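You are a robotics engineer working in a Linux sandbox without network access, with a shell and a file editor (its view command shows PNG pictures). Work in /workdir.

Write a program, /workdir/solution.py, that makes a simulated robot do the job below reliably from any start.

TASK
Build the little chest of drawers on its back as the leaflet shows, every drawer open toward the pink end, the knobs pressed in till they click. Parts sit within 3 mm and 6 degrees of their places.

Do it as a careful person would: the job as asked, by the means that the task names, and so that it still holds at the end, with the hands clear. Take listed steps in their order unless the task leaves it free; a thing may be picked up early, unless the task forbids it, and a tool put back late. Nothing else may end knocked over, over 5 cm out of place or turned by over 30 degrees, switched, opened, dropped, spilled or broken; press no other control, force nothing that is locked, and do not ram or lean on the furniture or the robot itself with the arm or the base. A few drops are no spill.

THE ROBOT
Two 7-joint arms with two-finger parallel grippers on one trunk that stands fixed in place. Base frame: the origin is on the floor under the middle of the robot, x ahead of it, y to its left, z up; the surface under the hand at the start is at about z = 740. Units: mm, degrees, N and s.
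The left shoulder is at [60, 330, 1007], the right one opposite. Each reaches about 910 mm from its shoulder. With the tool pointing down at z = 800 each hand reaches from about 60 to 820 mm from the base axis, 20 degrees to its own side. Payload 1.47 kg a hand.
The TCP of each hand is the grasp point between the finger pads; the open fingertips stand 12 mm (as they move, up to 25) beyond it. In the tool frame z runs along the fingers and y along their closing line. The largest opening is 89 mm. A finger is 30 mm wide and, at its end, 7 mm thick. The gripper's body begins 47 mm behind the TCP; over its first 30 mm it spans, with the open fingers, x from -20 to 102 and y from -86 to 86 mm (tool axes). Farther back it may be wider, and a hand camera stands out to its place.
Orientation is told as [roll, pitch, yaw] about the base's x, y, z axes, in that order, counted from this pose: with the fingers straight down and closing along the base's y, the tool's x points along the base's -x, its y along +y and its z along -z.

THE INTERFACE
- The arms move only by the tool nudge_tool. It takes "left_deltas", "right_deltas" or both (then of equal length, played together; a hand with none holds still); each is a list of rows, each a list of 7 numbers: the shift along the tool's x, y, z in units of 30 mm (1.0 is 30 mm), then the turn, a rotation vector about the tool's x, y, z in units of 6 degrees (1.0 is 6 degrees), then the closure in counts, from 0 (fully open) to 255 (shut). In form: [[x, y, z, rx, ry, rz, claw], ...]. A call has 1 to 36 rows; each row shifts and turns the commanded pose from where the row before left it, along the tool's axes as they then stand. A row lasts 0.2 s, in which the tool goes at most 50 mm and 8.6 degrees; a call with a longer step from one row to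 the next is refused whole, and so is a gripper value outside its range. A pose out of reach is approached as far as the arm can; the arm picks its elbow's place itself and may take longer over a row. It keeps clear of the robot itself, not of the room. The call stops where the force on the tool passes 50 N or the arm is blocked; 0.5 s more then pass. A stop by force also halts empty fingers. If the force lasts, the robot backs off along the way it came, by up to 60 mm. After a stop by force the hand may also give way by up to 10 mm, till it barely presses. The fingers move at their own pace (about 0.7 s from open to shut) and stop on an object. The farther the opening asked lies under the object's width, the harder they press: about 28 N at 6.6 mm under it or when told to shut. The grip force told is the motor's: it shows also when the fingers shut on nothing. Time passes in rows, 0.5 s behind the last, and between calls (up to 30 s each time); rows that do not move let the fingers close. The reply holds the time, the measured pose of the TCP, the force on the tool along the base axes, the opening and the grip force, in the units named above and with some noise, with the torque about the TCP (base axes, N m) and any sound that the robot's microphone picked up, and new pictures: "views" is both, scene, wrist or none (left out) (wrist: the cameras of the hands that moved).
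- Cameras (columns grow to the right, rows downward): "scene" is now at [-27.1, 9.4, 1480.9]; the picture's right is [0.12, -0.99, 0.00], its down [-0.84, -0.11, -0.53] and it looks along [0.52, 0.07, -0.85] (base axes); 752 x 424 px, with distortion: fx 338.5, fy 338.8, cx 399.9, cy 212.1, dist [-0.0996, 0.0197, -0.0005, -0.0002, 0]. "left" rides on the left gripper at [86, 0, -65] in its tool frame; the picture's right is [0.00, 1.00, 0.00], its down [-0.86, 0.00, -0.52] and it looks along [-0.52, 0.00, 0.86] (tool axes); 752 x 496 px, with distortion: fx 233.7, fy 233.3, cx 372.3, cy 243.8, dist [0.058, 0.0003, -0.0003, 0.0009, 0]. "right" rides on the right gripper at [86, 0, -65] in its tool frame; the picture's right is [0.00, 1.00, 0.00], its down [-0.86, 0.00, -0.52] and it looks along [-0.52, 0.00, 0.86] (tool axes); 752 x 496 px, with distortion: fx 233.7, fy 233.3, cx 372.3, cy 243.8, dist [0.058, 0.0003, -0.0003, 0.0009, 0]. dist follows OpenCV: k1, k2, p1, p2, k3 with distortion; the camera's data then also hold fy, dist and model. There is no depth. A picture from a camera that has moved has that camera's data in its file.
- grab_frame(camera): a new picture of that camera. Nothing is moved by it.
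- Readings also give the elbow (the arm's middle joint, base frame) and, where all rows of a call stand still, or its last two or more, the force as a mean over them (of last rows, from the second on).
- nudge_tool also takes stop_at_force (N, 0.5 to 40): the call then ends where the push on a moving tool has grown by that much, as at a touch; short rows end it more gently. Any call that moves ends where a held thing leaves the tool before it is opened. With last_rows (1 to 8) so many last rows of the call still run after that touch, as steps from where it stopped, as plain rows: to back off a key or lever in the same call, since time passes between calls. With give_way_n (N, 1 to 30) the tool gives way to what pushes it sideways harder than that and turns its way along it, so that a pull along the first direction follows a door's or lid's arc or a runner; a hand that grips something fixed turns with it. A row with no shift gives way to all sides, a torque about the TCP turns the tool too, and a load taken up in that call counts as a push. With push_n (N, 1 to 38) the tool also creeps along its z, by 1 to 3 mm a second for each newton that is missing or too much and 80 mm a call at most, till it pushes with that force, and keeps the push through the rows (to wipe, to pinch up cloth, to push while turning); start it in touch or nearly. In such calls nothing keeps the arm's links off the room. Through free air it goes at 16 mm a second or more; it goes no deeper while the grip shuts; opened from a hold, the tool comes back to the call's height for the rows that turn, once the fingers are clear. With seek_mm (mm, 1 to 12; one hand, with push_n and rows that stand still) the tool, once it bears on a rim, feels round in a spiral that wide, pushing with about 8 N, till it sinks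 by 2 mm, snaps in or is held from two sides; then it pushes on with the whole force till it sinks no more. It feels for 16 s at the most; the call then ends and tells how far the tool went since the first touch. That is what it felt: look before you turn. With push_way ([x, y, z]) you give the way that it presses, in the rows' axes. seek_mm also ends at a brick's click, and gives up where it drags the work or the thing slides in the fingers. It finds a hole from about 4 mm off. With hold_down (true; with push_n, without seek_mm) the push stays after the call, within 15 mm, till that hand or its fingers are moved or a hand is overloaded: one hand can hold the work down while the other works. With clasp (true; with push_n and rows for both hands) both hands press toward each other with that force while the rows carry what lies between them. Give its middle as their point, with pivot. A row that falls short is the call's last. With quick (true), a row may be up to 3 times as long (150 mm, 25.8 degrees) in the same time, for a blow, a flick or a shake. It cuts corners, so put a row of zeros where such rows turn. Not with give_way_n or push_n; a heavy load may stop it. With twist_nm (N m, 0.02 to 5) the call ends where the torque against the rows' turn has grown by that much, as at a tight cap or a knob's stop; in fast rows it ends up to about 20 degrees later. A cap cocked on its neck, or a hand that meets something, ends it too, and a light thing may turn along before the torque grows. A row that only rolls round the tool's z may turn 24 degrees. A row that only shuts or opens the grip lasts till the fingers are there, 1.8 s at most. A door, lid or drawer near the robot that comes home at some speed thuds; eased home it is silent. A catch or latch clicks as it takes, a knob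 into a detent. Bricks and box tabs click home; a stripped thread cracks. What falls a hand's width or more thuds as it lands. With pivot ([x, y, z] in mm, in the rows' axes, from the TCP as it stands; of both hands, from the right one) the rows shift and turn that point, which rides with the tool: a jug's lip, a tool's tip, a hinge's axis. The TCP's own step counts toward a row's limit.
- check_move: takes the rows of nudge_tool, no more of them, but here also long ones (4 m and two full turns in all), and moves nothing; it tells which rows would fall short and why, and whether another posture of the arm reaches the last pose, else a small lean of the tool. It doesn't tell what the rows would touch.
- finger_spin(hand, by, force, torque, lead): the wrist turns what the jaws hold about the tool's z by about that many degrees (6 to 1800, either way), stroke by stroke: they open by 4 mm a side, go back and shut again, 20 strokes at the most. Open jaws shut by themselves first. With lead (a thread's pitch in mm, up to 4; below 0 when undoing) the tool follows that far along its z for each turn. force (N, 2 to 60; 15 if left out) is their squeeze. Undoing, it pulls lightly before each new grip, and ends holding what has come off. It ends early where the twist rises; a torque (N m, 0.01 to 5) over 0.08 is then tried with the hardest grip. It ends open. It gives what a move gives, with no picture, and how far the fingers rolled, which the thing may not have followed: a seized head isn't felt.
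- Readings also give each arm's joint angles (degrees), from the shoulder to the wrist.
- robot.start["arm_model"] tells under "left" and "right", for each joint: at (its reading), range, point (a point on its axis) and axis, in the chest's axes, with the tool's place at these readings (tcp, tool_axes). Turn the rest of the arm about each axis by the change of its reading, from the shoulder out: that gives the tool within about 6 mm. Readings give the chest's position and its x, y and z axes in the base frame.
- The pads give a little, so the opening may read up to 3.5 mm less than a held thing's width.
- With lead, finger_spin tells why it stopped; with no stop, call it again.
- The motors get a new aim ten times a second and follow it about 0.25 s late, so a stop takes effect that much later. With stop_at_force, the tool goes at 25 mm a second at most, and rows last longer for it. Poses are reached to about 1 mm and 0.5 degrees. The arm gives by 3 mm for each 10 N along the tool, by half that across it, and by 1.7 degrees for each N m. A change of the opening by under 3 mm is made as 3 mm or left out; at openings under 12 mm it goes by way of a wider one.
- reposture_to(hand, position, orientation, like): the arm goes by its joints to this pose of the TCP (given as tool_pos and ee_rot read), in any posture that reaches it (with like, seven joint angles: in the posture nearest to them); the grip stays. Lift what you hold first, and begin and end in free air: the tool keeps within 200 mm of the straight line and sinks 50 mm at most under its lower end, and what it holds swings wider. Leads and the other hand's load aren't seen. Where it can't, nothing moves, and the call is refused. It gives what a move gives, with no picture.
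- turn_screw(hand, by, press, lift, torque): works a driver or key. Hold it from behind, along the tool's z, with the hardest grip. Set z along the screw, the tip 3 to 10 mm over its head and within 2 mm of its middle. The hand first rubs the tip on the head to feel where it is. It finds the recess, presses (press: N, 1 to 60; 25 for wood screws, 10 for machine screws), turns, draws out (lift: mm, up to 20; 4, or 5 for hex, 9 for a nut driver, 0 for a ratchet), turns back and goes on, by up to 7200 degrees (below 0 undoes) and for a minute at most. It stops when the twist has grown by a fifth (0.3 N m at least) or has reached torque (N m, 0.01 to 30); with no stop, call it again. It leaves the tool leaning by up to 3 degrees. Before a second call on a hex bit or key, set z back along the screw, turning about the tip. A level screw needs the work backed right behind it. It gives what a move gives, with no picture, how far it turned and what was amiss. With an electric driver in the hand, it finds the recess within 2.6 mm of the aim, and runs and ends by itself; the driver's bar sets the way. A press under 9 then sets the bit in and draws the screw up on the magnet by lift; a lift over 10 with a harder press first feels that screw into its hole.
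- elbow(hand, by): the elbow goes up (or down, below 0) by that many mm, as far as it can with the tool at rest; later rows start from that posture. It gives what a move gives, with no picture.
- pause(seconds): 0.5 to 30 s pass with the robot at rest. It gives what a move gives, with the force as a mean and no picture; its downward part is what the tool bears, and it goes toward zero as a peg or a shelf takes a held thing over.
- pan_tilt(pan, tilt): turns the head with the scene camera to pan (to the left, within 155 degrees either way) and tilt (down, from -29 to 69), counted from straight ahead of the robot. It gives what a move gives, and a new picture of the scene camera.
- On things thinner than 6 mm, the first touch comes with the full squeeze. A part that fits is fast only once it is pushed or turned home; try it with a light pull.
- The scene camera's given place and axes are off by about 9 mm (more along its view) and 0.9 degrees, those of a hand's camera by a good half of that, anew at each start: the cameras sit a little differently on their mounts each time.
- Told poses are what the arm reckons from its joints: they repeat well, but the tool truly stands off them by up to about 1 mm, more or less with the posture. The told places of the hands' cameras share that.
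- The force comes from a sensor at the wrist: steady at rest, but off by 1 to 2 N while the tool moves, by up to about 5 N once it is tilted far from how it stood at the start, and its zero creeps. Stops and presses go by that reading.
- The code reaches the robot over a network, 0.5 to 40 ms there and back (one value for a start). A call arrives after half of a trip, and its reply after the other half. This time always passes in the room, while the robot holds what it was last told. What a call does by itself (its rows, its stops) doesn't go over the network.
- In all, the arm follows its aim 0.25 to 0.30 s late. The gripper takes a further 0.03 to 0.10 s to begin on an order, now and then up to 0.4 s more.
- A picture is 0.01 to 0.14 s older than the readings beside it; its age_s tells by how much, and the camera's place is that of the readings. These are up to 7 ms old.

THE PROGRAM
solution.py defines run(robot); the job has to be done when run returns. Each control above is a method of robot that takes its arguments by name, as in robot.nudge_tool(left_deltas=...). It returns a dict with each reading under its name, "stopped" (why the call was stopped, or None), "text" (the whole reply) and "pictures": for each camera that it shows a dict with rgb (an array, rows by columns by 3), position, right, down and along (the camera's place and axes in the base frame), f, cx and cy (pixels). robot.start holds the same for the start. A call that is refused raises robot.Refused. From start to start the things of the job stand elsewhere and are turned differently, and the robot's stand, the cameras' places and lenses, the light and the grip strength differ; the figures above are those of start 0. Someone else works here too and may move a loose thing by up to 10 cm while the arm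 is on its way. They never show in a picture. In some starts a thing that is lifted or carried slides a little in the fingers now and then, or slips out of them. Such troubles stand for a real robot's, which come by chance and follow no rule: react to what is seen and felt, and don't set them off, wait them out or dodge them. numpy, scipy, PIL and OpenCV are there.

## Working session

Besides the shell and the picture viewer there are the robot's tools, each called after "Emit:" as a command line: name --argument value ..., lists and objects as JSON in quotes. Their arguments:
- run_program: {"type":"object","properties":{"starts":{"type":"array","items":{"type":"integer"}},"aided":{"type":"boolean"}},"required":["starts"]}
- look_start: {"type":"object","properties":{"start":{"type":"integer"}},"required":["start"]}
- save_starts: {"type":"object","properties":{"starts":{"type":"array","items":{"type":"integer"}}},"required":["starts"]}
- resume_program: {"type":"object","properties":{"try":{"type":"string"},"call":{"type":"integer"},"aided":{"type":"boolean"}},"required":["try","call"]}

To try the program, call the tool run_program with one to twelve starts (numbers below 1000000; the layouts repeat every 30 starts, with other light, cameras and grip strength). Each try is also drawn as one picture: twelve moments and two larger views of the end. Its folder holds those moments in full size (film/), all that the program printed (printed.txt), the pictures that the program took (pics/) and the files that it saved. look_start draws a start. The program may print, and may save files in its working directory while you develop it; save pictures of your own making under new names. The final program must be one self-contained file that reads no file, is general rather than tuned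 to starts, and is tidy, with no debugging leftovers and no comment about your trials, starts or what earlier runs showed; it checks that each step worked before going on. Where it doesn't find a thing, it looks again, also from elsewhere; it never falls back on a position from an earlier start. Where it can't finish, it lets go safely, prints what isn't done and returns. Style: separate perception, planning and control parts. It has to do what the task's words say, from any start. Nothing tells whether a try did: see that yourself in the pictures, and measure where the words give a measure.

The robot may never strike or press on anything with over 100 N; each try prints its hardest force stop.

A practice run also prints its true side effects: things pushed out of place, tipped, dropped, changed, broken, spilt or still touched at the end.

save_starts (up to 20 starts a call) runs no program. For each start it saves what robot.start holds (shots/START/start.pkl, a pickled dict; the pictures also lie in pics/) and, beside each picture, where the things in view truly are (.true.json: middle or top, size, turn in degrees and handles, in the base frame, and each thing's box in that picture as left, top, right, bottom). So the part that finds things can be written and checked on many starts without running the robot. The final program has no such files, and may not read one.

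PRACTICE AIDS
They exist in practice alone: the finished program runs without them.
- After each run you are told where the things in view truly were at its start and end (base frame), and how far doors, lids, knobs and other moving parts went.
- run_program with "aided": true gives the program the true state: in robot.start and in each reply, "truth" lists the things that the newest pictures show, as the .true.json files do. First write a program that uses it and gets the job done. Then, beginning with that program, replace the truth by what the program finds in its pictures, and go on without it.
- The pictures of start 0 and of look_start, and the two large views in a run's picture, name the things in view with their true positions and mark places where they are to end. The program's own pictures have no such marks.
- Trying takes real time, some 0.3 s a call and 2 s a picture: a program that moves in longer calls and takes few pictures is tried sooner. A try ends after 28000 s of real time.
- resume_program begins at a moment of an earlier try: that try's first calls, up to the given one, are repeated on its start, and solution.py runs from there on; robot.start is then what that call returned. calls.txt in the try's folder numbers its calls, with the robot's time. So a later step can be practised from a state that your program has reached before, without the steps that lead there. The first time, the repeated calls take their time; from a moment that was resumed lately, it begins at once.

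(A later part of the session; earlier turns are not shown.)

```bash
cd /workdir; cat src/60*.py
```

```text
# ======================================================================================
# Planning: grips, the places in the chest, and which hand takes what where
# ======================================================================================

HOVER = 60.0     # a hand arrives this far before a grip


class Grip:
    """The tool's pose in a part's axes, the width between the pads, and the opening to go in with.

    `short` is how far over its seat the part has to be let go; None if the grip only serves to move it about.
    If it `bears`, the fingertips press on what the part lies on, or they would ride over its thin edges."""

    def __init__(self, tool, width, opening, cost=0.0, short=None, bears=False):
        self.tool, self.width, self.opening, self.cost, self.short, self.bears = tool, width, opening, cost, short, bears


def pinch(point, yaw, width, depth, lean=0.0):
    """The tool's pose when the fingertips reach that deep past a point."""
    return tool_down(*point, yaw) @ turn(y=lean) @ shift(z=depth - fingertip(width))


def centred(held, meant):
    """A part's pose in the tool's axes once the pads have shut on it: they square it and push it to their middle."""
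    slip = held @ inverse(meant)
    squared = turn(y=rotation_vector(slip)[1]) @ meant
    return shift(*(apply(slip, (0, 0, 15)) - apply(squared @ inverse(meant), (0, 0, 15))) * (1, 0, 1)) @ squared


def sleeve_grips():
    for quarter, along, yaw in itertools.product((0, 90, 180, 270), (0, -28, 28), (0, 180)):
        point = along, 60.0 if quarter % 180 else 65.6, DEPTH
        yield Grip(turn(z=quarter) @ pinch(point, yaw, 4.9, 24), 4.9, 26, abs(along) / 20, 0)


def divider_grips(places):
    """From above by its faces, at the given places or else near an end."""
    for along, yaw in itertools.product((*places, -39, 39), (0, 180)):
        yield Grip(pinch((along, 0, DEPTH), yaw, 3, 17), 3, 22, 0 if along in places else 0.9, 0)


def drawer_grips():
    """From above by its sides; or by its bottom and the rim of its open side, where the sides are not free."""
    for yaw, aside, opening in itertools.product((90, -90), (0, -9, 9), (70, 62)):
        yield Grip(pinch((0, aside, DEPTH), yaw, 54, 15), 54, opening, abs(aside) / 9 + (70 - opening) / 8, 17)
    for yaw, aside in itertools.product((0, 180), (-16, 16)):
        yield Grip(pinch((aside, 0, DEPTH), yaw, 38, 15), 38, 48, 5, 17)


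def box_grips(shape):
    """Grips from every side across a part's hull: near an end, which leaves the other hand room, or in the middle."""
    for axes in QUARTER_TURNS:
        length, width, height = 2 * np.abs(axes.T) @ shape.half

        def tool(along, depth):
            return pose(shape.middle, axes) @ shift(along, 0, depth - height / 2 - fingertip(width))

        if width < 65:
            for side in (1, -1) if height > 15 else (1, 0, -1):
                yield Grip(tool(side * min(length / 2 - 13, 40), min(15, height + 7)), width, max(width + 12, 22), 1)
            for along in (0, -18, 18, -36, 36) if height < 15 else ():
                yield Grip(tool(along, height), width, width + 6, 3 + (along / 12) ** 2, bears=True)


def knob_grips():
    """For a knob that lies with its x axis up, or stands on its head. The first two let a level hand build it in."""
    def low_pinch(rest, yaw, width, middle, lean, inset):
        reach = (rest[2, 3] - TABLE - 1 - inset * math.sin(math.radians(abs(lean)))) / math.cos(math.radians(lean))
        corner = shift(np.sign(lean) * (15 - inset), 0, reach - fingertip(width))
        return pose(axes=rest[:3, :3].T) @ tool_down(middle, 0, 0, yaw) @ turn(y=lean) @ corner

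    (lying, _), (standing, _) = RESTS["knob"]
    for opening, cost in ((28, 0), (21, 1.5)):
        yield Grip(low_pinch(lying, 0, 14, 0, -7, 23.5), 14, opening, cost, 0)
    for yaw in (0, 90, 180, 270):
        width, middle = (22, 6.5) if yaw % 180 else (14, 0)
        for lean, inset in ((2, 15), (12, 4), (-12, 4), (28, 5), (42, 4.5)):
            cost = 1 + abs(lean) / 20 + (width - 14) / 3
            yield Grip(low_pinch(lying, yaw, width, middle, lean, inset), width, width + 8, cost)
        yield Grip(low_pinch(standing, yaw, 14, 0, 42, 4.5), 14, 24, 4)
    for yaw, lean in ((0, -8), (180, 8)):
        yield Grip(low_pinch(lying, yaw, 11, 10.5, lean, 4.5), 11, 18, 5)


GRIPS = {"sleeve": list(sleeve_grips()), "long divider": list(divider_grips((0,))),
         "cross divider": list(divider_grips((-21, 21))), "drawer": list(drawer_grips()), "knob": list(knob_grips())}
FITTING = {kind: [grip for grip in grips if grip.short is not None] for kind, grips in GRIPS.items()}
for _kind in ("sleeve", "drawer", *DIVIDERS):
    GRIPS[_kind] += box_grips(SHAPES[_kind])


@functools.lru_cache(maxsize=None)
def go_together(first, second):
    """Whether one hand can come for a part with the second grip, and the other then leave it from the first."""
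    if first.tool[:3, 2] @ second.tool[:3, 2] > 0.5:
        return False
    giver, taker = hand_shape(round(first.opening)), hand_shape(round(second.opening))
    between = [inverse(backed(first.tool, a)) @ backed(second.tool, b) for a, b in ((0, 0), (0, 30), (30, 0))]
    return all(giver.boxes.distance(apply(frame, taker.skin)).min() > 9 for frame in between)


def rests_for_relay(thing):
    """How a part can be left on the table, over its origin. A knob that stands on its head is left to topple."""
    if thing.kind == "knob" and thing.pose[2, 2] < -0.8:
        return [shift(z=TABLE + 12) @ turn(x, y) @ turn(x=180) for x, y in ((65, 0), (-65, 0), (0, 65), (0, -65))]
    return [RESTS[thing.kind][0][0]]


def as_held(thing, grip):
    """A part's pose about its middle when the hand that has it points straight down."""
    return pose(axes=HAND_DOWN @ grip.tool[:3, :3].T) @ pose(-thing.shape.middle)


def touches(thing):
    """Ways to set the shut fingertips on a part, as grips: on its highest points, as they would slip on a slope."""
    skin = thing.skin
    top = skin[skin[:, 2] > skin[:, 2].max() - 2.5]
    for yaw in range(0, 360, 45):
        tool = tool_down(*top[:, :2].mean(0), top[:, 2].max() + fingertip(0), yaw)
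        yield Grip(inverse(thing.pose) @ tool, 0, 0)


class Move:
    """What a hand does with a thing and a grip; `action` is one of these:

    "build in" at the `place` of the chest, "set down" at the `spot`, "drag" along the table to the `spot`,
    or "hand over" at the `spot` in the air, where the other hand takes it with the `second` grip."""

    def __init__(self, action, cost, thing, hand, grip, place=None, spot=None, second=None):
        self.action, self.cost, self.thing, self.hand, self.grip = action, cost, thing, hand, grip
        self.place, self.spot, self.second = place, spot, second
        self.watched = False     # whether the other hand's camera has the part in view


class MovePlanner:
    """Chooses the next move."""

    def __init__(self, world, motion):
        self.world, self.motion = world, motion
        self._stances = {}

    def _stance_cost(self, hand, first, last, opening):
        """The cost of the arm's posture for going from one pose to the other; poses within a few mm share it."""
        key = hand.side, tuple(np.round(np.r_[first[:3], last[:3]] / (0.05, 0.05, 0.05, 5)).ravel())
        if key not in self._stances:
            self._stances[key] = self.motion.stance(hand, [first, last], opening)[1]
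        return self._stances[key]

    def _takes(self, thing, frame, grips, hands=None, daring=False):
        """The cost of each hand and grip that can take the thing from that pose, or leave it there.

        The clutter is known only roughly, and errs on the large side: if `daring`, fingers may feel their way into it."""
        costs = {}
        for grip in grips:
            tool = frame @ grip.tool
            if tool[2, 2] > -0.5:
                continue
            tools, cost = [backed(tool, 3.5 * grip.bears), backed(tool, 25)], grip.cost + 6 * thing.missed.count(grip)
            room = self.motion.room_for_hand(tools, grip.opening, [thing])
            if daring and room <= 1:
                cost += 10 - max(room, -20) / 2 + 6 * len(thing.missed)
                room = self.motion.room_for_hand(tools, grip.opening, [thing], clutter=False)
            for hand in (hands or self.motion.hands) if room > 1 else ():
                more = self._stance_cost(hand, backed(tool, HOVER), tool, grip.opening) + (max(7 - room, 0) / 3) ** 2
                if more < math.inf:
                    costs[hand, grip] = cost + more
        return costs

    def _build_cost(self, thing, hand, grip, place):
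        tool = raised(self.world.seat(place) @ grip.tool, grip.short)
        skip = [thing] + (self.world.chest if thing.kind != "knob" else [])
        room = self.motion.room_for_hand([tool], grip.width + 8, skip)
        if room < 2:
            return math.inf
        return self._stance_cost(hand, raised(tool, ENTRY[thing.kind] + 40), tool, grip.width) + (max(4 - room, 0) / 1.5) ** 2

    def _knob_outlook(self, thing, places):
        """For each free hole: the least cost of the holes that are left once it has its knob."""
        holes = sorted({tuple(place[:2, 3]) for place in places})
        grip, ways = FITTING["knob"][0], {hole: [] for hole in holes}
        knobs = {hole: thing.shape.skin + self.world.seat(shift(*hole, places[0][2, 3]))[:3, 3] for hole in holes}
        for place in places:
            cost = min(self._build_cost(thing, hand, grip, place) for hand in self.motion.hands)
            fingers = hand_shape(grip.width + 8).boxes.moved(self.world.seat(place) @ grip.tool)
            barred_by = {hole for hole in holes if fingers.distance(knobs[hole]).min() < 4}
            ways[tuple(place[:2, 3])].append((min(cost, 50), barred_by))

        @functools.lru_cache(maxsize=None)
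        def rest(filled):
            return min((min([cost for cost, barred_by in ways[hole] if not barred_by & filled] + [50])
                        + rest(filled | {hole}) for hole in holes if hole not in filled), default=0)

        return {hole: rest(frozenset([hole])) for hole in holes}

    def _builder(self, thing):
        """A function that gives the cost and the best place for building the part in with a hand and a grip."""
        places = self.world.places_for(thing)
        outlook = self._knob_outlook(thing, places) if thing.kind == "knob" else {}
        least = min(outlook.values(), default=0)

        @functools.lru_cache(maxsize=None)
        def best(hand, grip):
            options = [(self._build_cost(thing, hand, grip, place) + outlook.get(tuple(place[:2, 3]), 0) - least, place)
                       for place in (places if grip.short is not None else ())]
            return min(options, key=lambda option: option[0], default=(math.inf, None))

        return best

    def _spots(self, thing):
        """Points of clear table that both hands reach, the best first."""
        points = Grid(25.0).at(TABLE + 5).reshape(-1, 3)
        radius = np.linalg.norm(thing.shape.half[:2])
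        points = points[self.world.on_table(points, radius + 60)]
        room = self.world.distance(points, self.world.solids([thing], coarse=True)) - radius
        reach = np.max([np.linalg.norm((points - hand.arm.shoulder)[:, :2], axis=1) for hand in self.motion.hands], 0)
        merit = np.minimum(room, 60) - np.maximum(reach - 600, 0) / 3 - 1000 * (room < 12)
        for _ in range(8):
            point = points[merit.argmax()]
            if merit.max() > -500:
                yield point * (1, 1, 0)
            merit[np.linalg.norm(points - point, axis=1) < 55] = -1000

    def _relay(self, thing, builder, takes):
        """The best move to a spot of the table from which the thing can be built in; None if there is none."""
        if thing.kind in DIVIDERS:
            return self._perch(thing, takes)
        takes = sorted(takes.items(), key=lambda take: take[1])[:6]
        fitting = [grip for grip in FITTING[thing.kind] if grip.cost < 1]
        rests, best = rests_for_relay(thing), None
        for rank, point in enumerate(self._spots(thing) if takes else ()):
            for rest, yaw in itertools.product(rests, range(0, 360, 45)):
                spot = flat_pose(*point, yaw) @ rest
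                onward = 0 if len(rests) > 1 else min((cost + builder(*key)[0] for key, cost in
                                                       self._takes(thing, spot, fitting).items()), default=math.inf)
                for (hand, grip), cost in takes:
                    cost += 5 + onward + rank / 2
                    if cost < (best.cost if best else math.inf):
                        cost += self._takes(thing, spot, [grip], [hand]).get((hand, grip), math.inf)
                        if cost < (best.cost if best else math.inf):
                            best = Move("set down", cost, thing, hand, grip, spot=spot)
            if best and best.cost < takes[0][1] + 9 + 2 * rank:
                break
        return best

    def _perch(self, thing, takes):
        """The best move that lays a board over a corner of the chest, where the fingers can reach well past its edges."""
        deep, moves = [grip for grip in GRIPS[thing.kind] if grip.width == DEPTH and not grip.bears], []
        for (hand, grip), cost in sorted((take for take in takes.items() if take[0][1].bears), key=lambda take: take[1])[:3]:
            for x, y, yaw in itertools.product((1, -1), (1, -1), (0, 180)):
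                corner = self.world.base.pose @ flat_pose(48 * x, 54 * y, DEPTH + 1.5, yaw - 45 * x * y)
                spot = corner @ as_held(thing, grip)
                more = self._takes(thing, spot, [grip], [hand]).get((hand, grip), math.inf)
                more += min(self._takes(thing, spot, deep, [hand]).values(), default=math.inf)
                moves.append(Move("set down", cost + more + np.linalg.norm(corner[:3, 3] - thing.middle) / 100 + 13,
                                  thing, hand, grip, spot=spot))
        return self._cheapest(moves)

    def _meeting(self, thing, giver, first, second):
        """The cost and the pose in the air at which a part can pass from one grip to the other."""
        taker, ways = self.motion.other(giver), (first.tool[:3, 2], second.tool[:3, 2])
        across = unit(ways[0] - ways[1])
        down = unit(ways[0] + ways[1]) if ways[0] @ ways[1] > -0.9 else -first.tool[:3, 0]
        toward = unit(taker.arm.shoulder - giver.arm.shoulder)
        axes = np.array([toward, -UP, np.cross(toward, -UP)]).T @ np.array([across, down, np.cross(across, down)])
        best = math.inf, None
        for pitch, yaw, depth, y, height in itertools.product((0, -35, 30, -70), (0, 30, -30), (130, 190), (0, 100, -100), (130, 200)):
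            frame = flat_pose(self.world.extent[0] + depth, y, TABLE + height, yaw) @ turn(y=pitch) @ pose(axes=axes)
            frame, cost = frame @ pose(-thing.shape.middle), height / 200
            for hand, grip in ((giver, first), (taker, second)):
                tool = frame @ grip.tool
                if cost < best[0]:
                    cost += self._stance_cost(hand, backed(tool, HOVER), tool, grip.opening)
                    cost += math.inf if self.motion.room_for_hand([tool], grip.opening, [thing]) < 25 else 0
            if cost < best[0] and self.motion.room_for(thing.shape, frame, [thing]) > 25:
                best = cost, frame
            if best[0] < 2.5:
                break
        return best

    def _handover(self, thing, builder, takes):
        """The best move that passes the thing to the other hand, to be built in or passed back; None if there is none."""
        def passes(giver, first, grips):
            return [(builder(self.motion.other(giver), second)[0] + second.cost, second)
                    for second in grips if go_together(first, second)]

        options, fitting = [], [grip for grip in FITTING[thing.kind] if grip.cost < 1]
        for (hand, grip), cost in sorted(takes.items(), key=lambda take: take[1])[:6] if thing.kind != "knob" else ():
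            for more, second in passes(hand, grip, GRIPS[thing.kind]):
                back = min((rest for rest, _ in passes(self.motion.other(hand), second, fitting)), default=math.inf)
                options.append((cost + 7 + 16 * grip.bears + min(more, back + second.cost + 7), hand, grip, second))
        best = None
        for cost, hand, grip, second in sorted(options, key=lambda option: option[0])[:12]:
            if cost + 2 < (best.cost if best else math.inf):
                more, spot = self._meeting(thing, hand, grip, second)
                if cost + more < (best.cost if best else math.inf):
                    best = Move("hand over", cost + more, thing, hand, grip, spot=spot, second=second)
        return best

    def _drag(self, thing):
        """The best move that slides the thing to where it can be gripped, on what bears it or on the table; or None."""
        motion, options, solids = self.motion, [], self.world.solids([thing])
        under = np.array([(*(thing.middle[:2] + (x, y)), thing.skin[:, 2].min() - 3) for x in (-12, 12) for y in (-12, 12)])
        least = min(motion.room_for(thing.shape, raised(thing.pose, 1), [thing]), 3) - 1
        for yaw in range(0, 360, 30):
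            for length in range(10, 161, 10):
                way = turn(z=yaw) @ shift(x=length) @ turn(z=-yaw)
                if motion.room_for(thing.shape, raised(way @ thing.pose, 1), [thing]) < least or not \
                        self.world.on_table(apply(way, thing.skin), 25).all():
                    break
                resting = levelled(way @ thing.pose, thing.shape, anyhow=True)
                room = motion.room_for(thing.shape, raised(resting, 1), [thing])
                if solids.distance(apply(way, under)).max() < 0:
                    options.append((length / 40, way, way @ thing.pose))
                elif room > 5:
                    options.append((length / 40 + max(28 - room, 0) / 3, way, resting))
        moves = []
        for cost, way, resting in sorted(options, key=lambda option: option[0])[:50]:
            cost += 6 + min(self._takes(thing, resting, GRIPS[thing.kind]).values(), default=math.inf)
            for grip in touches(thing) if cost < math.inf else ():
                tools = [thing.pose @ grip.tool, way @ thing.pose @ grip.tool]
                room = motion.room_for_hand([raised(tool, 1) for tool in tools], grip.opening, [thing])
                for hand in motion.hands if room > 1 else ():
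                    more = self._stance_cost(hand, raised(tools[0], HOVER), tools[1], grip.opening) + max(8 - room, 0) / 2
                    moves.append(Move("drag", cost + more, thing, hand, grip, spot=way @ thing.pose))
            if any(move.cost < 12 for move in moves):
                break
        return self._cheapest(moves)

    def _make_room(self, thing):
        """The best move that takes a loose part next to the thing out of the way; None if there is none."""
        moves = []
        for other in self.world.loose("drawer", "knob"):
            distance = other.shape.hull.moved(other.pose).distance(thing.skin).min()
            if other is not thing and not other.lost and distance < 30:
                move = self._relay(other, self._builder(other), self._takes(other, other.pose, GRIPS[other.kind]))
                other.lost = True
                afterwards = min(self._takes(thing, thing.pose, GRIPS[thing.kind]).values(), default=math.inf)
                other.lost = False
                if move:
                    move.cost += min(afterwards, 15) + distance / 10 + 3 * other.troubles
                    moves.append(move)
        return self._cheapest(moves)

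    @staticmethod
    def _cheapest(moves):
        return min((move for move in moves if move and move.cost < math.inf), key=lambda move: move.cost, default=None)

    def next_move(self, things):
        """The best move for one of these parts: straight into the chest if one can go there. None if there is none."""
        self._stances = {key: cost for key, cost in self._stances.items() if cost < math.inf}
        builders, moves = {}, []
        for thing in things:
            builder = builders[str(thing)] = builders.get(str(thing)) or self._builder(thing)
            for (hand, grip), cost in self._takes(thing, thing.pose, FITTING[thing.kind], daring=True).items():
                more, place = builder(hand, grip)
                moves.append(Move("build in", cost + more, thing, hand, grip, place=place))
        for thing in things:
            best = self._cheapest(moves)
            if best is None or best.cost > (9 if best.place is not None else 20):
                takes = self._takes(thing, thing.pose, GRIPS[thing.kind], daring=True)
                ways = [way(thing, builders[str(thing)], takes) for way in (self._relay, self._handover)]
                if not any(ways) or min(takes.values()) > (16 if thing.kind == "knob" else 10):
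                    ways.append(self._drag(thing) or self._make_room(thing))
                moves += ways
        return self._cheapest(moves)

    def onward(self, thing, hand, grip):
        """The best move for a part that is in the hand; None if there is none. A grip that has failed is given up."""
        builder = self._builder(thing)
        cost, place = builder(hand, grip)
        moves = [Move("build in", cost + 50 * thing.missed.count(grip), thing, hand, grip, place=place)]
        if cost == math.inf or grip in thing.missed:
            moves += [way(thing, builder, {(hand, grip): 0}) for way in (self._relay, self._handover)]
        return self._cheapest(moves)

    def putting_away(self, thing, hand, grip):
        """A move that leaves a held part on clear table, about as it is held; None if there is none."""
        for point, yaw in itertools.product(self._spots(thing), range(0, 360, 45)):
            spot = flat_pose(*point, yaw) @ as_held(thing, grip)
            lowest = min(apply(spot, thing.shape.skin)[:, 2].min(),
                         apply(spot @ grip.tool, hand_shape(round(grip.opening)).skin)[:, 2].min())
            if self._takes(thing, raised(spot, TABLE - lowest), [grip], [hand]):
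                return Move("set down", 0, thing, hand, grip, spot=raised(spot, TABLE - lowest))
        return None
```

```bash
cd /workdir; cat src/35*.py; cat /tmp/k9.py; head -3 /tmp/t1.py
```

```text
# ======================================================================================
# Perception: the room
# ======================================================================================

LEAFLET_LEAN, LEAFLET_LENGTH = 24.0, 300.0
CLUTTER_HEIGHT = 42.0


class Grid:
    """Square cells over the table, indexed [x, y]."""

    def __init__(self, cell, x=(160.0, 1000.0), y=(-640.0, 680.0)):
        self.cell, self.origin = cell, np.array([x[0], y[0]])
        self.xs, self.ys = np.arange(x[0], x[1] + cell / 2, cell), np.arange(y[0], y[1] + cell / 2, cell)

    @staticmethod
    def around(centre, reach, cell):
        reach = math.ceil(reach / cell) * cell
        return Grid(cell, (centre[0] - reach, centre[0] + reach), (centre[1] - reach, centre[1] + reach))

    def at(self, height):
        return np.stack([*np.meshgrid(self.xs, self.ys, indexing="ij"), np.full((len(self.xs), len(self.ys)), height)], -1)


def tally(pictures, points, paints, boxes):
    """For each point: in how many pictures it has one of the paints, and how many have it in open view."""
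    results = [p.witness(points, paints, p.open_pixels(boxes)) for p in pictures]
    return np.sum(results, 0)


def measure_room(pictures):
    """The table's extent (x0, x1, y0, y1), and boxes for the walls and the leaflets that stand on it."""
    grid = Grid(4.0)
    points = grid.at(TABLE)
    bare = ndimage.binary_opening(tally(pictures, points, ["table"], Boxes())[0] > 0.9, np.ones((3, 3)))
    xs, ys = grid.xs[bare.sum(1) > 25], grid.ys[bare.sum(0) > 25]
    if not len(xs) or not len(ys):
        return None, Boxes()
    extent = xs[0], xs[-1], ys[0], ys[-1]
    fixtures = Boxes.spanning((-600, 1500, ys[-1], ys[-1] + 300, 0, 2500), (xs[-1], xs[-1] + 300, -1500, 1500, 0, 2500))
    paper = (tally(pictures, points, ["white"], Boxes())[0] > 0.9) & ~bare
    paper = ndimage.binary_fill_holes(ndimage.binary_closing(paper, np.ones((3, 3)))) & ~bare
    paper &= (points[..., 0] > xs[0] + 100) & (points[..., 0] < xs[-1] - 20) & (points[..., 1] < ys[-1] - 20)
    labels, count = ndimage.label(ndimage.binary_opening(paper, np.ones((15, 30))))
    for label in range(1, count + 1):
        cells = points[labels == label]
        foot = cells[:, 0].min()
        sides = cells[cells[:, 0] < foot + 40, 1]
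        card = Boxes.spanning((0, 400, sides.min() - 5, sides.max() + 5, -100, LEAFLET_LENGTH))
        fixtures += card.moved(shift(foot - 5, 0, TABLE) @ turn(y=LEAFLET_LEAN))
    return extent, fixtures


class Clutter:
    """Whatever else stands on the table, as a field of distances. Space is free where bare table shows through it."""

    def __init__(self, pictures, world):
        self.grid, self.views = Grid(2.0), []
        self.add(pictures, world)

    def add(self, pictures, world):
        """Takes in more pictures; they have to show the things where the world now has them."""
        known = world.solids().grown(2.5)
        self.views += [(p, p.open_pixels(known)) for p in pictures]
        points = self.grid.at(TABLE)

        def counts(places):
            return np.sum([p.witness(places, ["table"], mask) for p, mask in self.views], 0)

        bare, seen = counts(points)
        filled = (bare < 0.6) & (seen > 0.9) & world.on_table(points) & (world.fixtures.distance(
            points.reshape(-1, 3)).reshape(bare.shape) > 0)
        filled = ndimage.binary_opening(filled, np.ones((3, 3)))
        levels = np.arange(0, CLUTTER_HEIGHT + 30, self.grid.cell)
        solid = np.zeros(filled.shape + levels.shape, bool)
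        for k, level in enumerate(levels[levels <= CLUTTER_HEIGHT]):
            if filled.any():
                filled[filled] = counts(points[filled] + level * UP)[0] < 0.6
            solid[:, :, k] = filled
        solid[0, 0, 0] = True
        outside, inside = (ndimage.distance_transform_edt(mask) for mask in (~solid, solid))
        self.field = (self.grid.cell * np.where(solid, 0.5 - inside, outside - 0.5)).astype(np.float32)

    def distance(self, points):
        cells = (points - (*self.grid.origin, TABLE)) / self.grid.cell
        inside = np.clip(cells, 0, np.array(self.field.shape) - 1)
        return (ndimage.map_coordinates(self.field, inside.T, order=1)
                + np.maximum(cells[:, 2] - inside[:, 2], 0) * self.grid.cell * 0.8)
exec(open('/tmp/t1.py').read().split('\n')[0])
for run,i in (('039_start7',119),('039_start8',132),('039_start10',128)):
    P,w,mo,pl=offline(run,i);k=w.loose('knob');print(run,[(t.middle,t.lost,t.pose[:3,2]) for t in k]);k=k[0]
    for n,g in enumerate(GRIPS['knob']):
        T=k.pose@g.tool
        if T[2,2]>-.5: continue
        tools=[T,backed(T,25)]
        print(n,T[:3,2],round(mo.room_for_hand(tools,g.opening,[k]),1),round(mo.room_for_hand(tools,g.opening,[k],clutter=False),1),[(len(h.arm.postures(T)),round(mo.stance(h,[backed(T,60),T],g.opening)[1],1)) for h in mo.hands])
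exec(open('/workdir/dev/pv.py').read().split("if __name__")[0]+"class FR:"+open('/workdir/dev/pv.py').read().split("class FR:")[1])
for run,i in (('018_start4',25),('023_start4',7),('023_start4',25)):
    P,w,mo,pl=offline(run,i)
```

```bash
cd /workdir; cat src/50*.py; cat src/25*.py
```

```text
# ======================================================================================
# Planning: room for the hand and the arm, postures, and routes between them
# ======================================================================================

HAND_DOWN = np.diag([-1.0, 1.0, -1.0])


def tool_down(x, y, z, yaw):
    return flat_pose(x, y, z, yaw) @ pose(axes=HAND_DOWN)


def backed(tool, distance):
    return tool @ shift(z=-distance)


def vantage(point, yaw, height, slant):
    """The tool's pose at that height over the table for a picture of a point, seen with that slope from upright."""
    return tool_down(point[0], point[1], TABLE + height, yaw) @ shift(x=slant * (height + 35) - 86)


def posture_cost(joints):
    """Prefers a raised elbow and joints well inside their ranges."""
    def beyond(values, limit):
        return np.maximum(values - limit, 0)

    q = joints.T
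    return ((q[2] / 60) ** 2 + (beyond(np.abs(q[0]), 70) / 40) ** 2 + (beyond(np.abs(q[6]), 135) / 15) ** 2
            + (beyond(np.abs(q[4]), 140) / 20) ** 2 + (beyond(-q[5], 60) / 20) ** 2 + (beyond(q[5], 125) / 20) ** 2
            + (beyond(q[3], 150) / 15) ** 2 + (beyond(-q[3], -50) / 20) ** 2 + (beyond(-q[1], 45) / 25) ** 2)


class MotionPlanner:
    """Answers where a hand fits, how its arm can stand there, and how it gets there.

    `parking` holds each arm's joint angles for waiting."""

    def __init__(self, world, hands):
        self.world, self.hands = world, hands
        self.parking = {}

    def room_for(self, shape, frame, skip=(), clutter=True):
        """How far a shape at that pose keeps from everything but the table and the things skipped."""
        points = apply(frame, shape.skin)
        if points[:, 2].min() < TABLE - 0.5:
            return points[:, 2].min() - TABLE
        near = [t for t in self.world.things
                if t not in skip and not t.lost and np.linalg.norm(t.middle - frame[:3, 3]) < 260]
        room = self.world.distance(points, self.world.solids(skip, near=frame[:3, 3]), clutter).min()
        if near:
            room = min(room, shape.boxes.moved(frame).distance(np.concatenate([t.skin for t in near])).min())
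        return room

    def room_for_hand(self, tools, opening, skip=(), clutter=True):
        return min(self.room_for(hand_shape(round(opening)), tool, skip, clutter) for tool in tools)

    def other(self, hand):
        return self.hands[1 - self.hands.index(hand)]

    @staticmethod
    def _outline(hand, tools, opening, cargo):
        """Points on the hand and its cargo for each of the tool's poses."""
        points = hand_shape(round(opening)).skin[::5]
        if cargo is not None:
            points = np.vstack([points, apply(cargo[1], cargo[0].shape.hull.surface(30.0))])
        return apply_each(tools, points)

    def room_for_arm(self, hand, joints, opening, cargo=None, whole=False):
        """For rows of joint angles: the arm's distance from the room and the robot; if `whole`, the hand's too."""
        tools, balls = hand.arm.body(joints)
        radii = ARM_BALLS[:, 4]
        outline = self._outline(hand, tools, opening, cargo)
        solids = self.world.solids([h.load for h in self.hands] + [cargo and cargo[0]], coarse=True)
        room = (np.minimum(self.world.distance(balls, solids), balls[:, :, 2] - TABLE) - radii).min(1)
        if whole:
            room = np.minimum(room, np.minimum(self.world.distance(outline, solids), outline[:, :, 2] - TABLE).min(1))

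        def apart(points, sizes, others, other_sizes):
            distances = np.linalg.norm(points[:, :, None] - others[:, None], axis=3)
            return (distances - np.reshape(sizes, (-1, 1)) - other_sizes).min((1, 2))

        other = self.other(hand)
        other_tool, other_balls = other.arm.body(other.joints if whole else self.parking.get(other, other.joints))
        other_hand = hand_shape(round(other.opening)).boxes.moved(other_tool[0]) + STAND
        if other.load is not None:
            other_hand += other.load.shape.hull.moved(other_tool[0] @ other.grip)
        rooms = [room, apart(balls, radii, other_balls, radii), apart(outline, 0, other_balls, radii),
                 apart(outline, 0, balls[:, :8], radii[:8]), apart(balls[:, 9:], radii[9:], balls[:, :2], radii[:2]),
                 other_hand.distance(outline.reshape(-1, 3)).reshape(len(tools), -1).min(1),
                 (other_hand.distance(balls[:, 2:].reshape(-1, 3)).reshape(len(tools), -1) - radii[2:]).min(1)]
        return np.min(rooms, 0)

    def stance(self, hand, tools, opening=WIDEST, cargo=None, beside=False):
        """The best posture at the first pose from which the arm goes straight on to the others, and its cost.

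        The other arm is taken to be parked, unless this one is to stand `beside` it."""
        if np.linalg.norm(tools[-1][:3, 3] - hand.arm.shoulder) > 920:
            return None, math.inf
        options = [hand.arm.postures(tool) for tool in tools]
        if not all(len(o) for o in options):
            return None, math.inf
        first = options[0][np.argsort(posture_cost(options[0]))[:160:2]]
        cost, current = np.zeros(len(first)), first
        for others in [first] + options[1:]:
            jumps = np.linalg.norm(current[:, None] - others[None], axis=2)
            current = others[jumps.argmin(1)]
            room = self.room_for_arm(hand, current, opening, cargo, beside)
            cost = np.maximum(cost, posture_cost(current) + (np.maximum(50 - room, 0) / 18) ** 2)
            cost[(room < 10) | (jumps.min(1) > 70)] = math.inf
        best = np.argmin(cost + np.linalg.norm(first - hand.joints, axis=1) / 400)
        return (first[best], cost[best]) if cost[best] < 12 else (None, math.inf)

    def lookout(self, hand, point, yaw, height, slant):
        """The tool's pose nearest to that vantage which the arm reaches with ease; None if there is none."""
        for share, swing in itertools.product(np.arange(0, 0.6, 0.06), (0, 25, -25)):
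            tool = vantage(point + share * (hand.arm.shoulder - point), yaw + swing, height, slant)
            if self.room_for_hand([tool], WIDEST) > 30 and self.stance(hand, [tool])[1] < 3:
                return tool
        return None

    def side_view(self, hand, board):
        """The posture from which the hand's camera sees the face of a board in the other hand; None if there is none."""
        best = None, 6.0
        for swing, side, height in itertools.product((0, 25, -25, 50, -50), (90, -90), (160, 200)):
            joints, cost = self.stance(hand, [vantage(board.middle, yaw_of(board.pose) + side + swing, height, 1.4)], beside=True)
            best = min(best, (joints, cost + abs(swing) / 25), key=lambda option: option[1])
        return best[0]

    def toucher(self, point):
        """The hand and the tool's pose for touching a point from above with the shut fingertips."""
        tools = [tool_down(*point, yaw) @ shift(z=-fingertip(0)) for yaw in range(0, 360, 30)]
        return min(itertools.product(self.hands, tools), key=lambda option: self.stance(
            option[0], [raised(option[1], 60), option[1]], 0)[1] + max(20 - self.room_for_hand([raised(option[1], 20)], 0), 0))

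    def route(self, hand, goal, attempt=0):
        """Postures that lead the arm by its joints to the goal, clear of everything; None if none is found."""
        start, cargo = hand.joints, hand.cargo
        ends = self.room_for_arm(hand, np.array([start, goal]), hand.opening, cargo, True)

        def steps(a, b, size):
            return np.linspace(a, b, int(np.abs(b - a).max() / size) + 2)

        def free(stops):
            path = np.concatenate([steps(a, b, 4.0) for a, b in zip(stops, stops[1:])])
            away = [np.abs(path - end).max(1) for end in (start, goal)]
            needed = np.min([np.full(len(path), 22.0)] + [e - 3 + 0.5 * a for e, a in zip(ends, away)], 0)
            return (self.room_for_arm(hand, path, hand.opening, cargo, True) > needed).all()

        def lifted(joints, height):
            options = hand.arm.postures(raised(hand.arm.body(joints)[0][0], height))
            return options[np.linalg.norm(options - joints, axis=1).argmin()] if len(options) else joints

        def candidates():
            yield []
            for height in (60, 140):
                yield [lifted((start + goal) / 2, height)]
                yield [lifted(start, height), lifted(goal, height)]
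            dice = np.random.default_rng(attempt)
            low, high = hand.arm.limits[:, 0] + 12, hand.arm.limits[:, 1] - 12
            for k in range(150):
                middle = np.clip((start + goal) / 2 + dice.normal(0, 12 + k / 5, 7), low, high)
                yield [lifted(start, 60), middle, lifted(goal, 60)] if k % 2 else [middle]

        for vias in itertools.islice(candidates(), attempt, None):
            stops = [start] + vias + [goal]
            if free(stops):
                return [q for a, b in zip(stops, stops[1:]) for q in steps(a, b, 100.0)[1:]]
        return None


class Thing:
    """A part of the kit. `place` is its pose in the back's axes once it is built in; `lost` if its pose is stale.

    `troubles` counts the steps with it that failed, and `missed` lists the grips that failed as it lies or is held."""

    def __init__(self, kind, frame, colour=None, lost=False):
        self.kind, self.pose, self.colour, self.place = kind, frame, colour, None
        self.shape, self.lost, self.troubles, self.missed = SHAPES[kind], lost, 0, []

    def __str__(self):
        return f"{self.colour} {self.kind}" if self.kind == "drawer" else self.kind

    @property
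    def middle(self):
        return apply(self.pose, self.shape.middle)

    @property
    def skin(self):
        return apply(self.pose, self.shape.skin)


class World:
    """What is known of the room: the parts, the wall and leaflets, and the low clutter on the table."""

    def __init__(self):
        self.things = [Thing(kind, np.eye(4), colour, lost=True) for kind, colour, count in KIT for _ in range(count)]
        self.find("back")[0].place = np.eye(4)
        self.rack = self.find("rack")[0]
        self.extent, self.fixtures, self.clutter = None, Boxes(), None

    def on_table(self, points, margin=0.0):
        x0, x1, y0, y1 = np.array(self.extent) + margin * np.array([1, -1, 1, -1])
        return (points[..., 0] > x0) & (points[..., 0] < x1) & (points[..., 1] > y0) & (points[..., 1] < y1)

    def find(self, kind):
        return [t for t in self.things if t.kind == kind]

    def loose(self, *kinds):
        return [t for t in self.things if t.kind in kinds and t.place is None]

    @property
    def chest(self):
        """The back and all that is built into it."""
        return [t for t in self.things if t.place is not None]

    @property
    def base(self):
        """The part from which the chest's places are reckoned: the sleeve once it is in, until then the back."""
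        return next(t for t in self.find("sleeve") + self.find("back") if t.place is not None)

    def seat(self, place):
        """The pose of a place of the chest."""
        return self.base.pose @ inverse(self.base.place) @ place

    def places_for(self, thing):
        """The free places of the chest that a part may take, in the back's axes."""
        if thing.kind == "drawer":
            places = [shift(x, ROWS[thing.colour], FLOOR) for x in (-COLUMN, COLUMN)]
        elif thing.kind == "knob":
            places = [shift(x, y, FLOOR + DEPTH + KNOB_COLLAR) @ turn(z=yaw)
                      for x in (-COLUMN, COLUMN) for y in ROWS.values() for yaw in range(0, 360, 15)]
        elif thing.kind == "cross divider":
            places = [flat_pose(0, y, FLOOR, yaw) for y in (-ROW / 2, ROW / 2) for yaw in (0, 180)]
        else:
            places = [flat_pose(0, 0, FLOOR, yaw) for yaw in ((0, 180) if thing.kind == "sleeve" else (90, -90))]
        taken = [t.place for t in self.chest if t.kind == thing.kind]
        return [place for place in places if all(np.linalg.norm((place - other)[:2, 3]) > 10 for other in taken)]

    def place_reached(self, thing):
        """The free place that a loose part has sunk more than half way into; None if there is none."""
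        for place in self.places_for(thing):
            offset = inverse(self.seat(place)) @ thing.pose
            if np.linalg.norm(offset[:2, 3]) < 3 and offset[2, 3] < 0.55 * ENTRY[thing.kind] and np.linalg.norm(
                    rotation_vector(offset)) < 8:
                return place
        return None

    def solids(self, skip=(), coarse=False, near=None, above=-math.inf):
        """The boxes of the things, or their hulls if `coarse`; only of those near a point and above a height."""
        boxes = Boxes()
        for thing in self.things:
            if thing not in skip and not thing.lost and (near is None or np.linalg.norm(thing.middle - near) < 260):
                hull = thing.shape.hull.moved(thing.pose)
                if thing.middle[2] + np.abs(thing.pose[2, :3]) @ thing.shape.half > above:
                    boxes += hull if coarse else thing.shape.boxes.moved(thing.pose)
        return boxes

    def distance(self, points, solids, clutter=True):
        """How far each point is from the given solids, the fixtures and the clutter."""
        flat = points.reshape(-1, 3)
        result = (solids + self.fixtures).distance(flat)
        if clutter and self.clutter is not None:
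            result = np.minimum(result, self.clutter.distance(flat))
        return result.reshape(points.shape[:-1])
```

```bash
cd /workdir; cat src/10*.py | sed -n 1,200p; cat dev/pv.py
```

```text
# ======================================================================================
# Geometry
# ======================================================================================

UP = np.array([0.0, 0.0, 1.0])
QUARTER_TURNS = Rotation.create_group("O").as_matrix().round()     # the 24 ways to turn a cube into itself


def unit(v):
    v = np.asarray(v, float)
    return v / np.maximum(np.linalg.norm(v, axis=-1, keepdims=True), 1e-12)


def wrap(angle, period=360.0):
    return (angle + period / 2) % period - period / 2


def rotation(vector):
    """The matrix of a rotation vector given in degrees."""
    return cv2.Rodrigues(np.radians(np.asarray(vector, float)))[0]


def rotation_vector(matrix):
    return Rotation.from_matrix(matrix[:3, :3]).as_rotvec(degrees=True)


def pose(position=(0, 0, 0), axes=None):
    result = np.eye(4)
    result[:3, 3] = position
    if axes is not None:
        result[:3, :3] = axes
    return result


def shift(x=0.0, y=0.0, z=0.0):
    return pose((x, y, z))


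def turn(x=0.0, y=0.0, z=0.0):
    return pose(axes=rotation((x, y, z)))


def flat_pose(x, y, z, yaw):
    return pose((x, y, z), rotation((0, 0, yaw)))


def twist(values):
    """The pose of three shifts and a rotation vector."""
    return pose(values[:3], rotation(values[3:]))


def twists(rows):
    frames = np.tile(np.eye(4), (len(rows), 1, 1))
    frames[:, :3, 3], frames[:, :3, :3] = rows[:, :3], Rotation.from_rotvec(rows[:, 3:], degrees=True).as_matrix()
    return frames


def inverse(frame):
    return pose(-frame[:3, :3].T @ frame[:3, 3], frame[:3, :3].T)


def rigid(frame):
    """The pose with its axes at right angles again, as rounding errors grow in chains of products."""
    left, _, right = np.linalg.svd(frame[:3, :3])
    return pose(frame[:3, 3], left @ right)


def apply(frame, points):
    return np.asarray(points, float) @ frame[:3, :3].T + frame[:3, 3]


def apply_each(frames, points):
    """The points under each of many poses, indexed [pose, point]."""
    return points @ frames[:, :3, :3].transpose(0, 2, 1) + frames[:, None, :3, 3]


def raised(frame, height):
    return shift(z=height) @ frame


def yaw_of(frame):
    return math.degrees(math.atan2(frame[1, 0], frame[0, 0]))


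def roll_pitch_yaw(axes):
    """The turns about the base's x, y and z that make up a rotation, also where the pitch is a quarter turn."""
    yaw, pitch = yaw_of(axes), math.degrees(math.atan2(-axes[2, 0], math.hypot(*axes[:2, 0])))
    return rotation_vector(rotation((0, -pitch, 0)) @ rotation((0, 0, -yaw)) @ axes)[0], pitch, yaw


def gap(a, b):
    """Distance and angle between two poses."""
    return np.linalg.norm(a[:3, 3] - b[:3, 3]), np.linalg.norm(rotation_vector(a[:3, :3].T @ b[:3, :3]))


class Boxes:
    """A set of boxes, each with a pose and half sizes."""

    def __init__(self, frames=(), halves=()):
        self.frames = np.array(frames, float).reshape(-1, 4, 4)
        self.halves = np.array(halves, float).reshape(-1, 3)

    @staticmethod
    def spanning(*spans):
        """Upright boxes, each given as (x0, x1, y0, y1, z0, z1)."""
        limits = np.array(spans, float).reshape(-1, 3, 2)
        return Boxes([pose(c) for c in limits.mean(2)], np.abs(limits[:, :, 1] - limits[:, :, 0]) / 2)

    def __add__(self, other):
        return Boxes(np.concatenate([self.frames, other.frames]), np.concatenate([self.halves, other.halves]))

    def moved(self, frame):
        return Boxes(frame @ self.frames, self.halves)

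    def grown(self, margin):
        return Boxes(self.frames, np.maximum(self.halves + margin, 0.01))

    def corners(self):
        signs = np.array(list(itertools.product((-1, 1), repeat=3)))
        return np.array([apply(frame, signs * half) for frame, half in zip(self.frames, self.halves)])

    def _local(self, points):
        return (points[None] - self.frames[:, None, :3, 3]) @ self.frames[:, :3, :3]

    def distance(self, points):
        """The distance of each point from the nearest box; below zero inside one."""
        if not len(self.frames):
            return np.full(len(points), np.inf)
        excess = np.abs(self._local(points)) - self.halves[:, None]
        return (np.linalg.norm(np.maximum(excess, 0), axis=2) + np.minimum(excess.max(2), 0)).min(0)

    def reach(self, eye, points):
        """After what share of the way from the eye to each point the line meets a box; infinite if it meets none."""
        if not len(self.frames):
            return np.full(len(points), np.inf)
        start = self._local(eye[None])
        way = self._local(points) - start
        way[np.abs(way) < 1e-9] = 1e-9
        a, b = (-self.halves[:, None] - start) / way, (self.halves[:, None] - start) / way
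        enter, leave = np.minimum(a, b).max(2), np.maximum(a, b).min(2)
        return np.where((enter < leave) & (enter > 0), enter, np.inf).min(0)

    def surface(self, spacing):
        """Points on the faces of the boxes."""
        points = []
        for frame, half in zip(self.frames, self.halves):
            ticks = [np.linspace(-h, h, int(math.ceil(2 * h / spacing)) + 1) for h in half]
            grid = np.stack(np.meshgrid(*ticks, indexing="ij"), -1).reshape(-1, 3)
            points.append(apply(frame, grid[(np.abs(grid) > half - 1e-6).any(1)]))
        return np.concatenate(points)
# usage: pv.py run idx[,idx..] [k] [crop x0,y0,x1,y1] [noov]
exec(open('dev/base.py').read())
class Lazy:
    def __init__(s,d):
        s.log,s.ex=pickle.load(open(d+'/log.pkl','rb'));s.files=[];k=0
        files=[(f[:-5],np.array(json.load(open(f))['position'])) for f in sorted(glob.glob(d+'/pics/*.json'),key=lambda f:(int(os.path.basename(f).split('_')[0]),f)) if 'true' not in f]
        for e in s.log:
            c=[i for i,(f,p) in enumerate(files) if np.abs(p-e['position']).max()<.06 and (i>=k or 'pics/000' in f)]
            s.files.append(files[c[0]][0] if c else None);k=max(k,c[0]+1) if c else k
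        try: s.cams=list(pickle.load(open(d+'/state.pkl','rb'))['states'].values())[0]['cams']
        except Exception: s.cams={}
    def __len__(s): return len(s.log)
    def __getitem__(s,i):
        e,f=s.log[i],s.files[i];c=Camera();c.correction=e['correction'];name=f.split('_')[-1]
        if name in s.cams: c.table_colour=s.cams[name][1]
        p=Picture(vt.load(f),c,e['tool'],Boxes(*e['screens']));p.name=name;p.file=f;p.index=i;return p
def open_run(d):
    P=Lazy(d);return P,P.ex
def world_at(ex,i,first=False):
    s=[x for x in ex['snap'] if x[0]<=i];s=s[-1] if not first else [x for x in ex['snap'] if x[0]>=i][0]
    w=World();w.things=[];w.extent=ex['extent'];w.fixtures=Boxes(*ex['fixtures'])
    for k,c,F,pl,lost in s[2]: t=Thing(k,F,c,lost);t.place=pl;w.things.append(t)
    w.rack=(w.find('rack') or [w.rack])[0]
    return w
if __name__=='__main__' and len(sys.argv)>2 and sys.argv[0].endswith('pv.py'):
    P,ex=open_run('runs/'+sys.argv[1]);k=int(sys.argv[3]) if len(sys.argv)>3 else 1;box=[int(v) for v in sys.argv[4].split(',')] if len(sys.argv)>4 and ',' in sys.argv[4] else None;ims=[]
    for i in map(int,sys.argv[2].split(',')):
        w=world_at(ex,i);p=P[i];it=[] if 'noov' in sys.argv else [(t.shape,t.pose,w.solids([t]).grown(-.2)) if t.kind!='knob' else apply(t.pose,[(0,0,0),(0,0,-17.5)]) for t in w.things if not t.lost]
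        ims.append(overlay(p,it,k,box,0.8))
    vt.save('v/a.png',grid(ims,min(len(ims),max(1,1600//ims[0].shape[1]))))
class FR:
    def __init__(s,st): s.start=st
def offline(d,i,first=False):
    P,ex=open_run('runs/'+d);w=world_at(ex,i,first);n=int(d.split('start')[1])%30
    rig=Rig(FR(pickle.load(open(f'shots/{n}/start.pkl','rb'))));mo=MotionPlanner(w,rig.hands)
    if ex['clutter'] is not None: w.clutter=Clutter.__new__(Clutter);w.clutter.grid=Grid(2.0);w.clutter.field=ex['clutter'].astype(np.float32)
    for h in rig.hands: mo.parking[h]=mo.stance(h,[tool_down(290,h.arm.shoulder[1]*.97,TABLE+350,math.copysign(90,h.arm.shoulder[1]))])[0]
    return P,w,mo,MovePlanner(w,mo)
```

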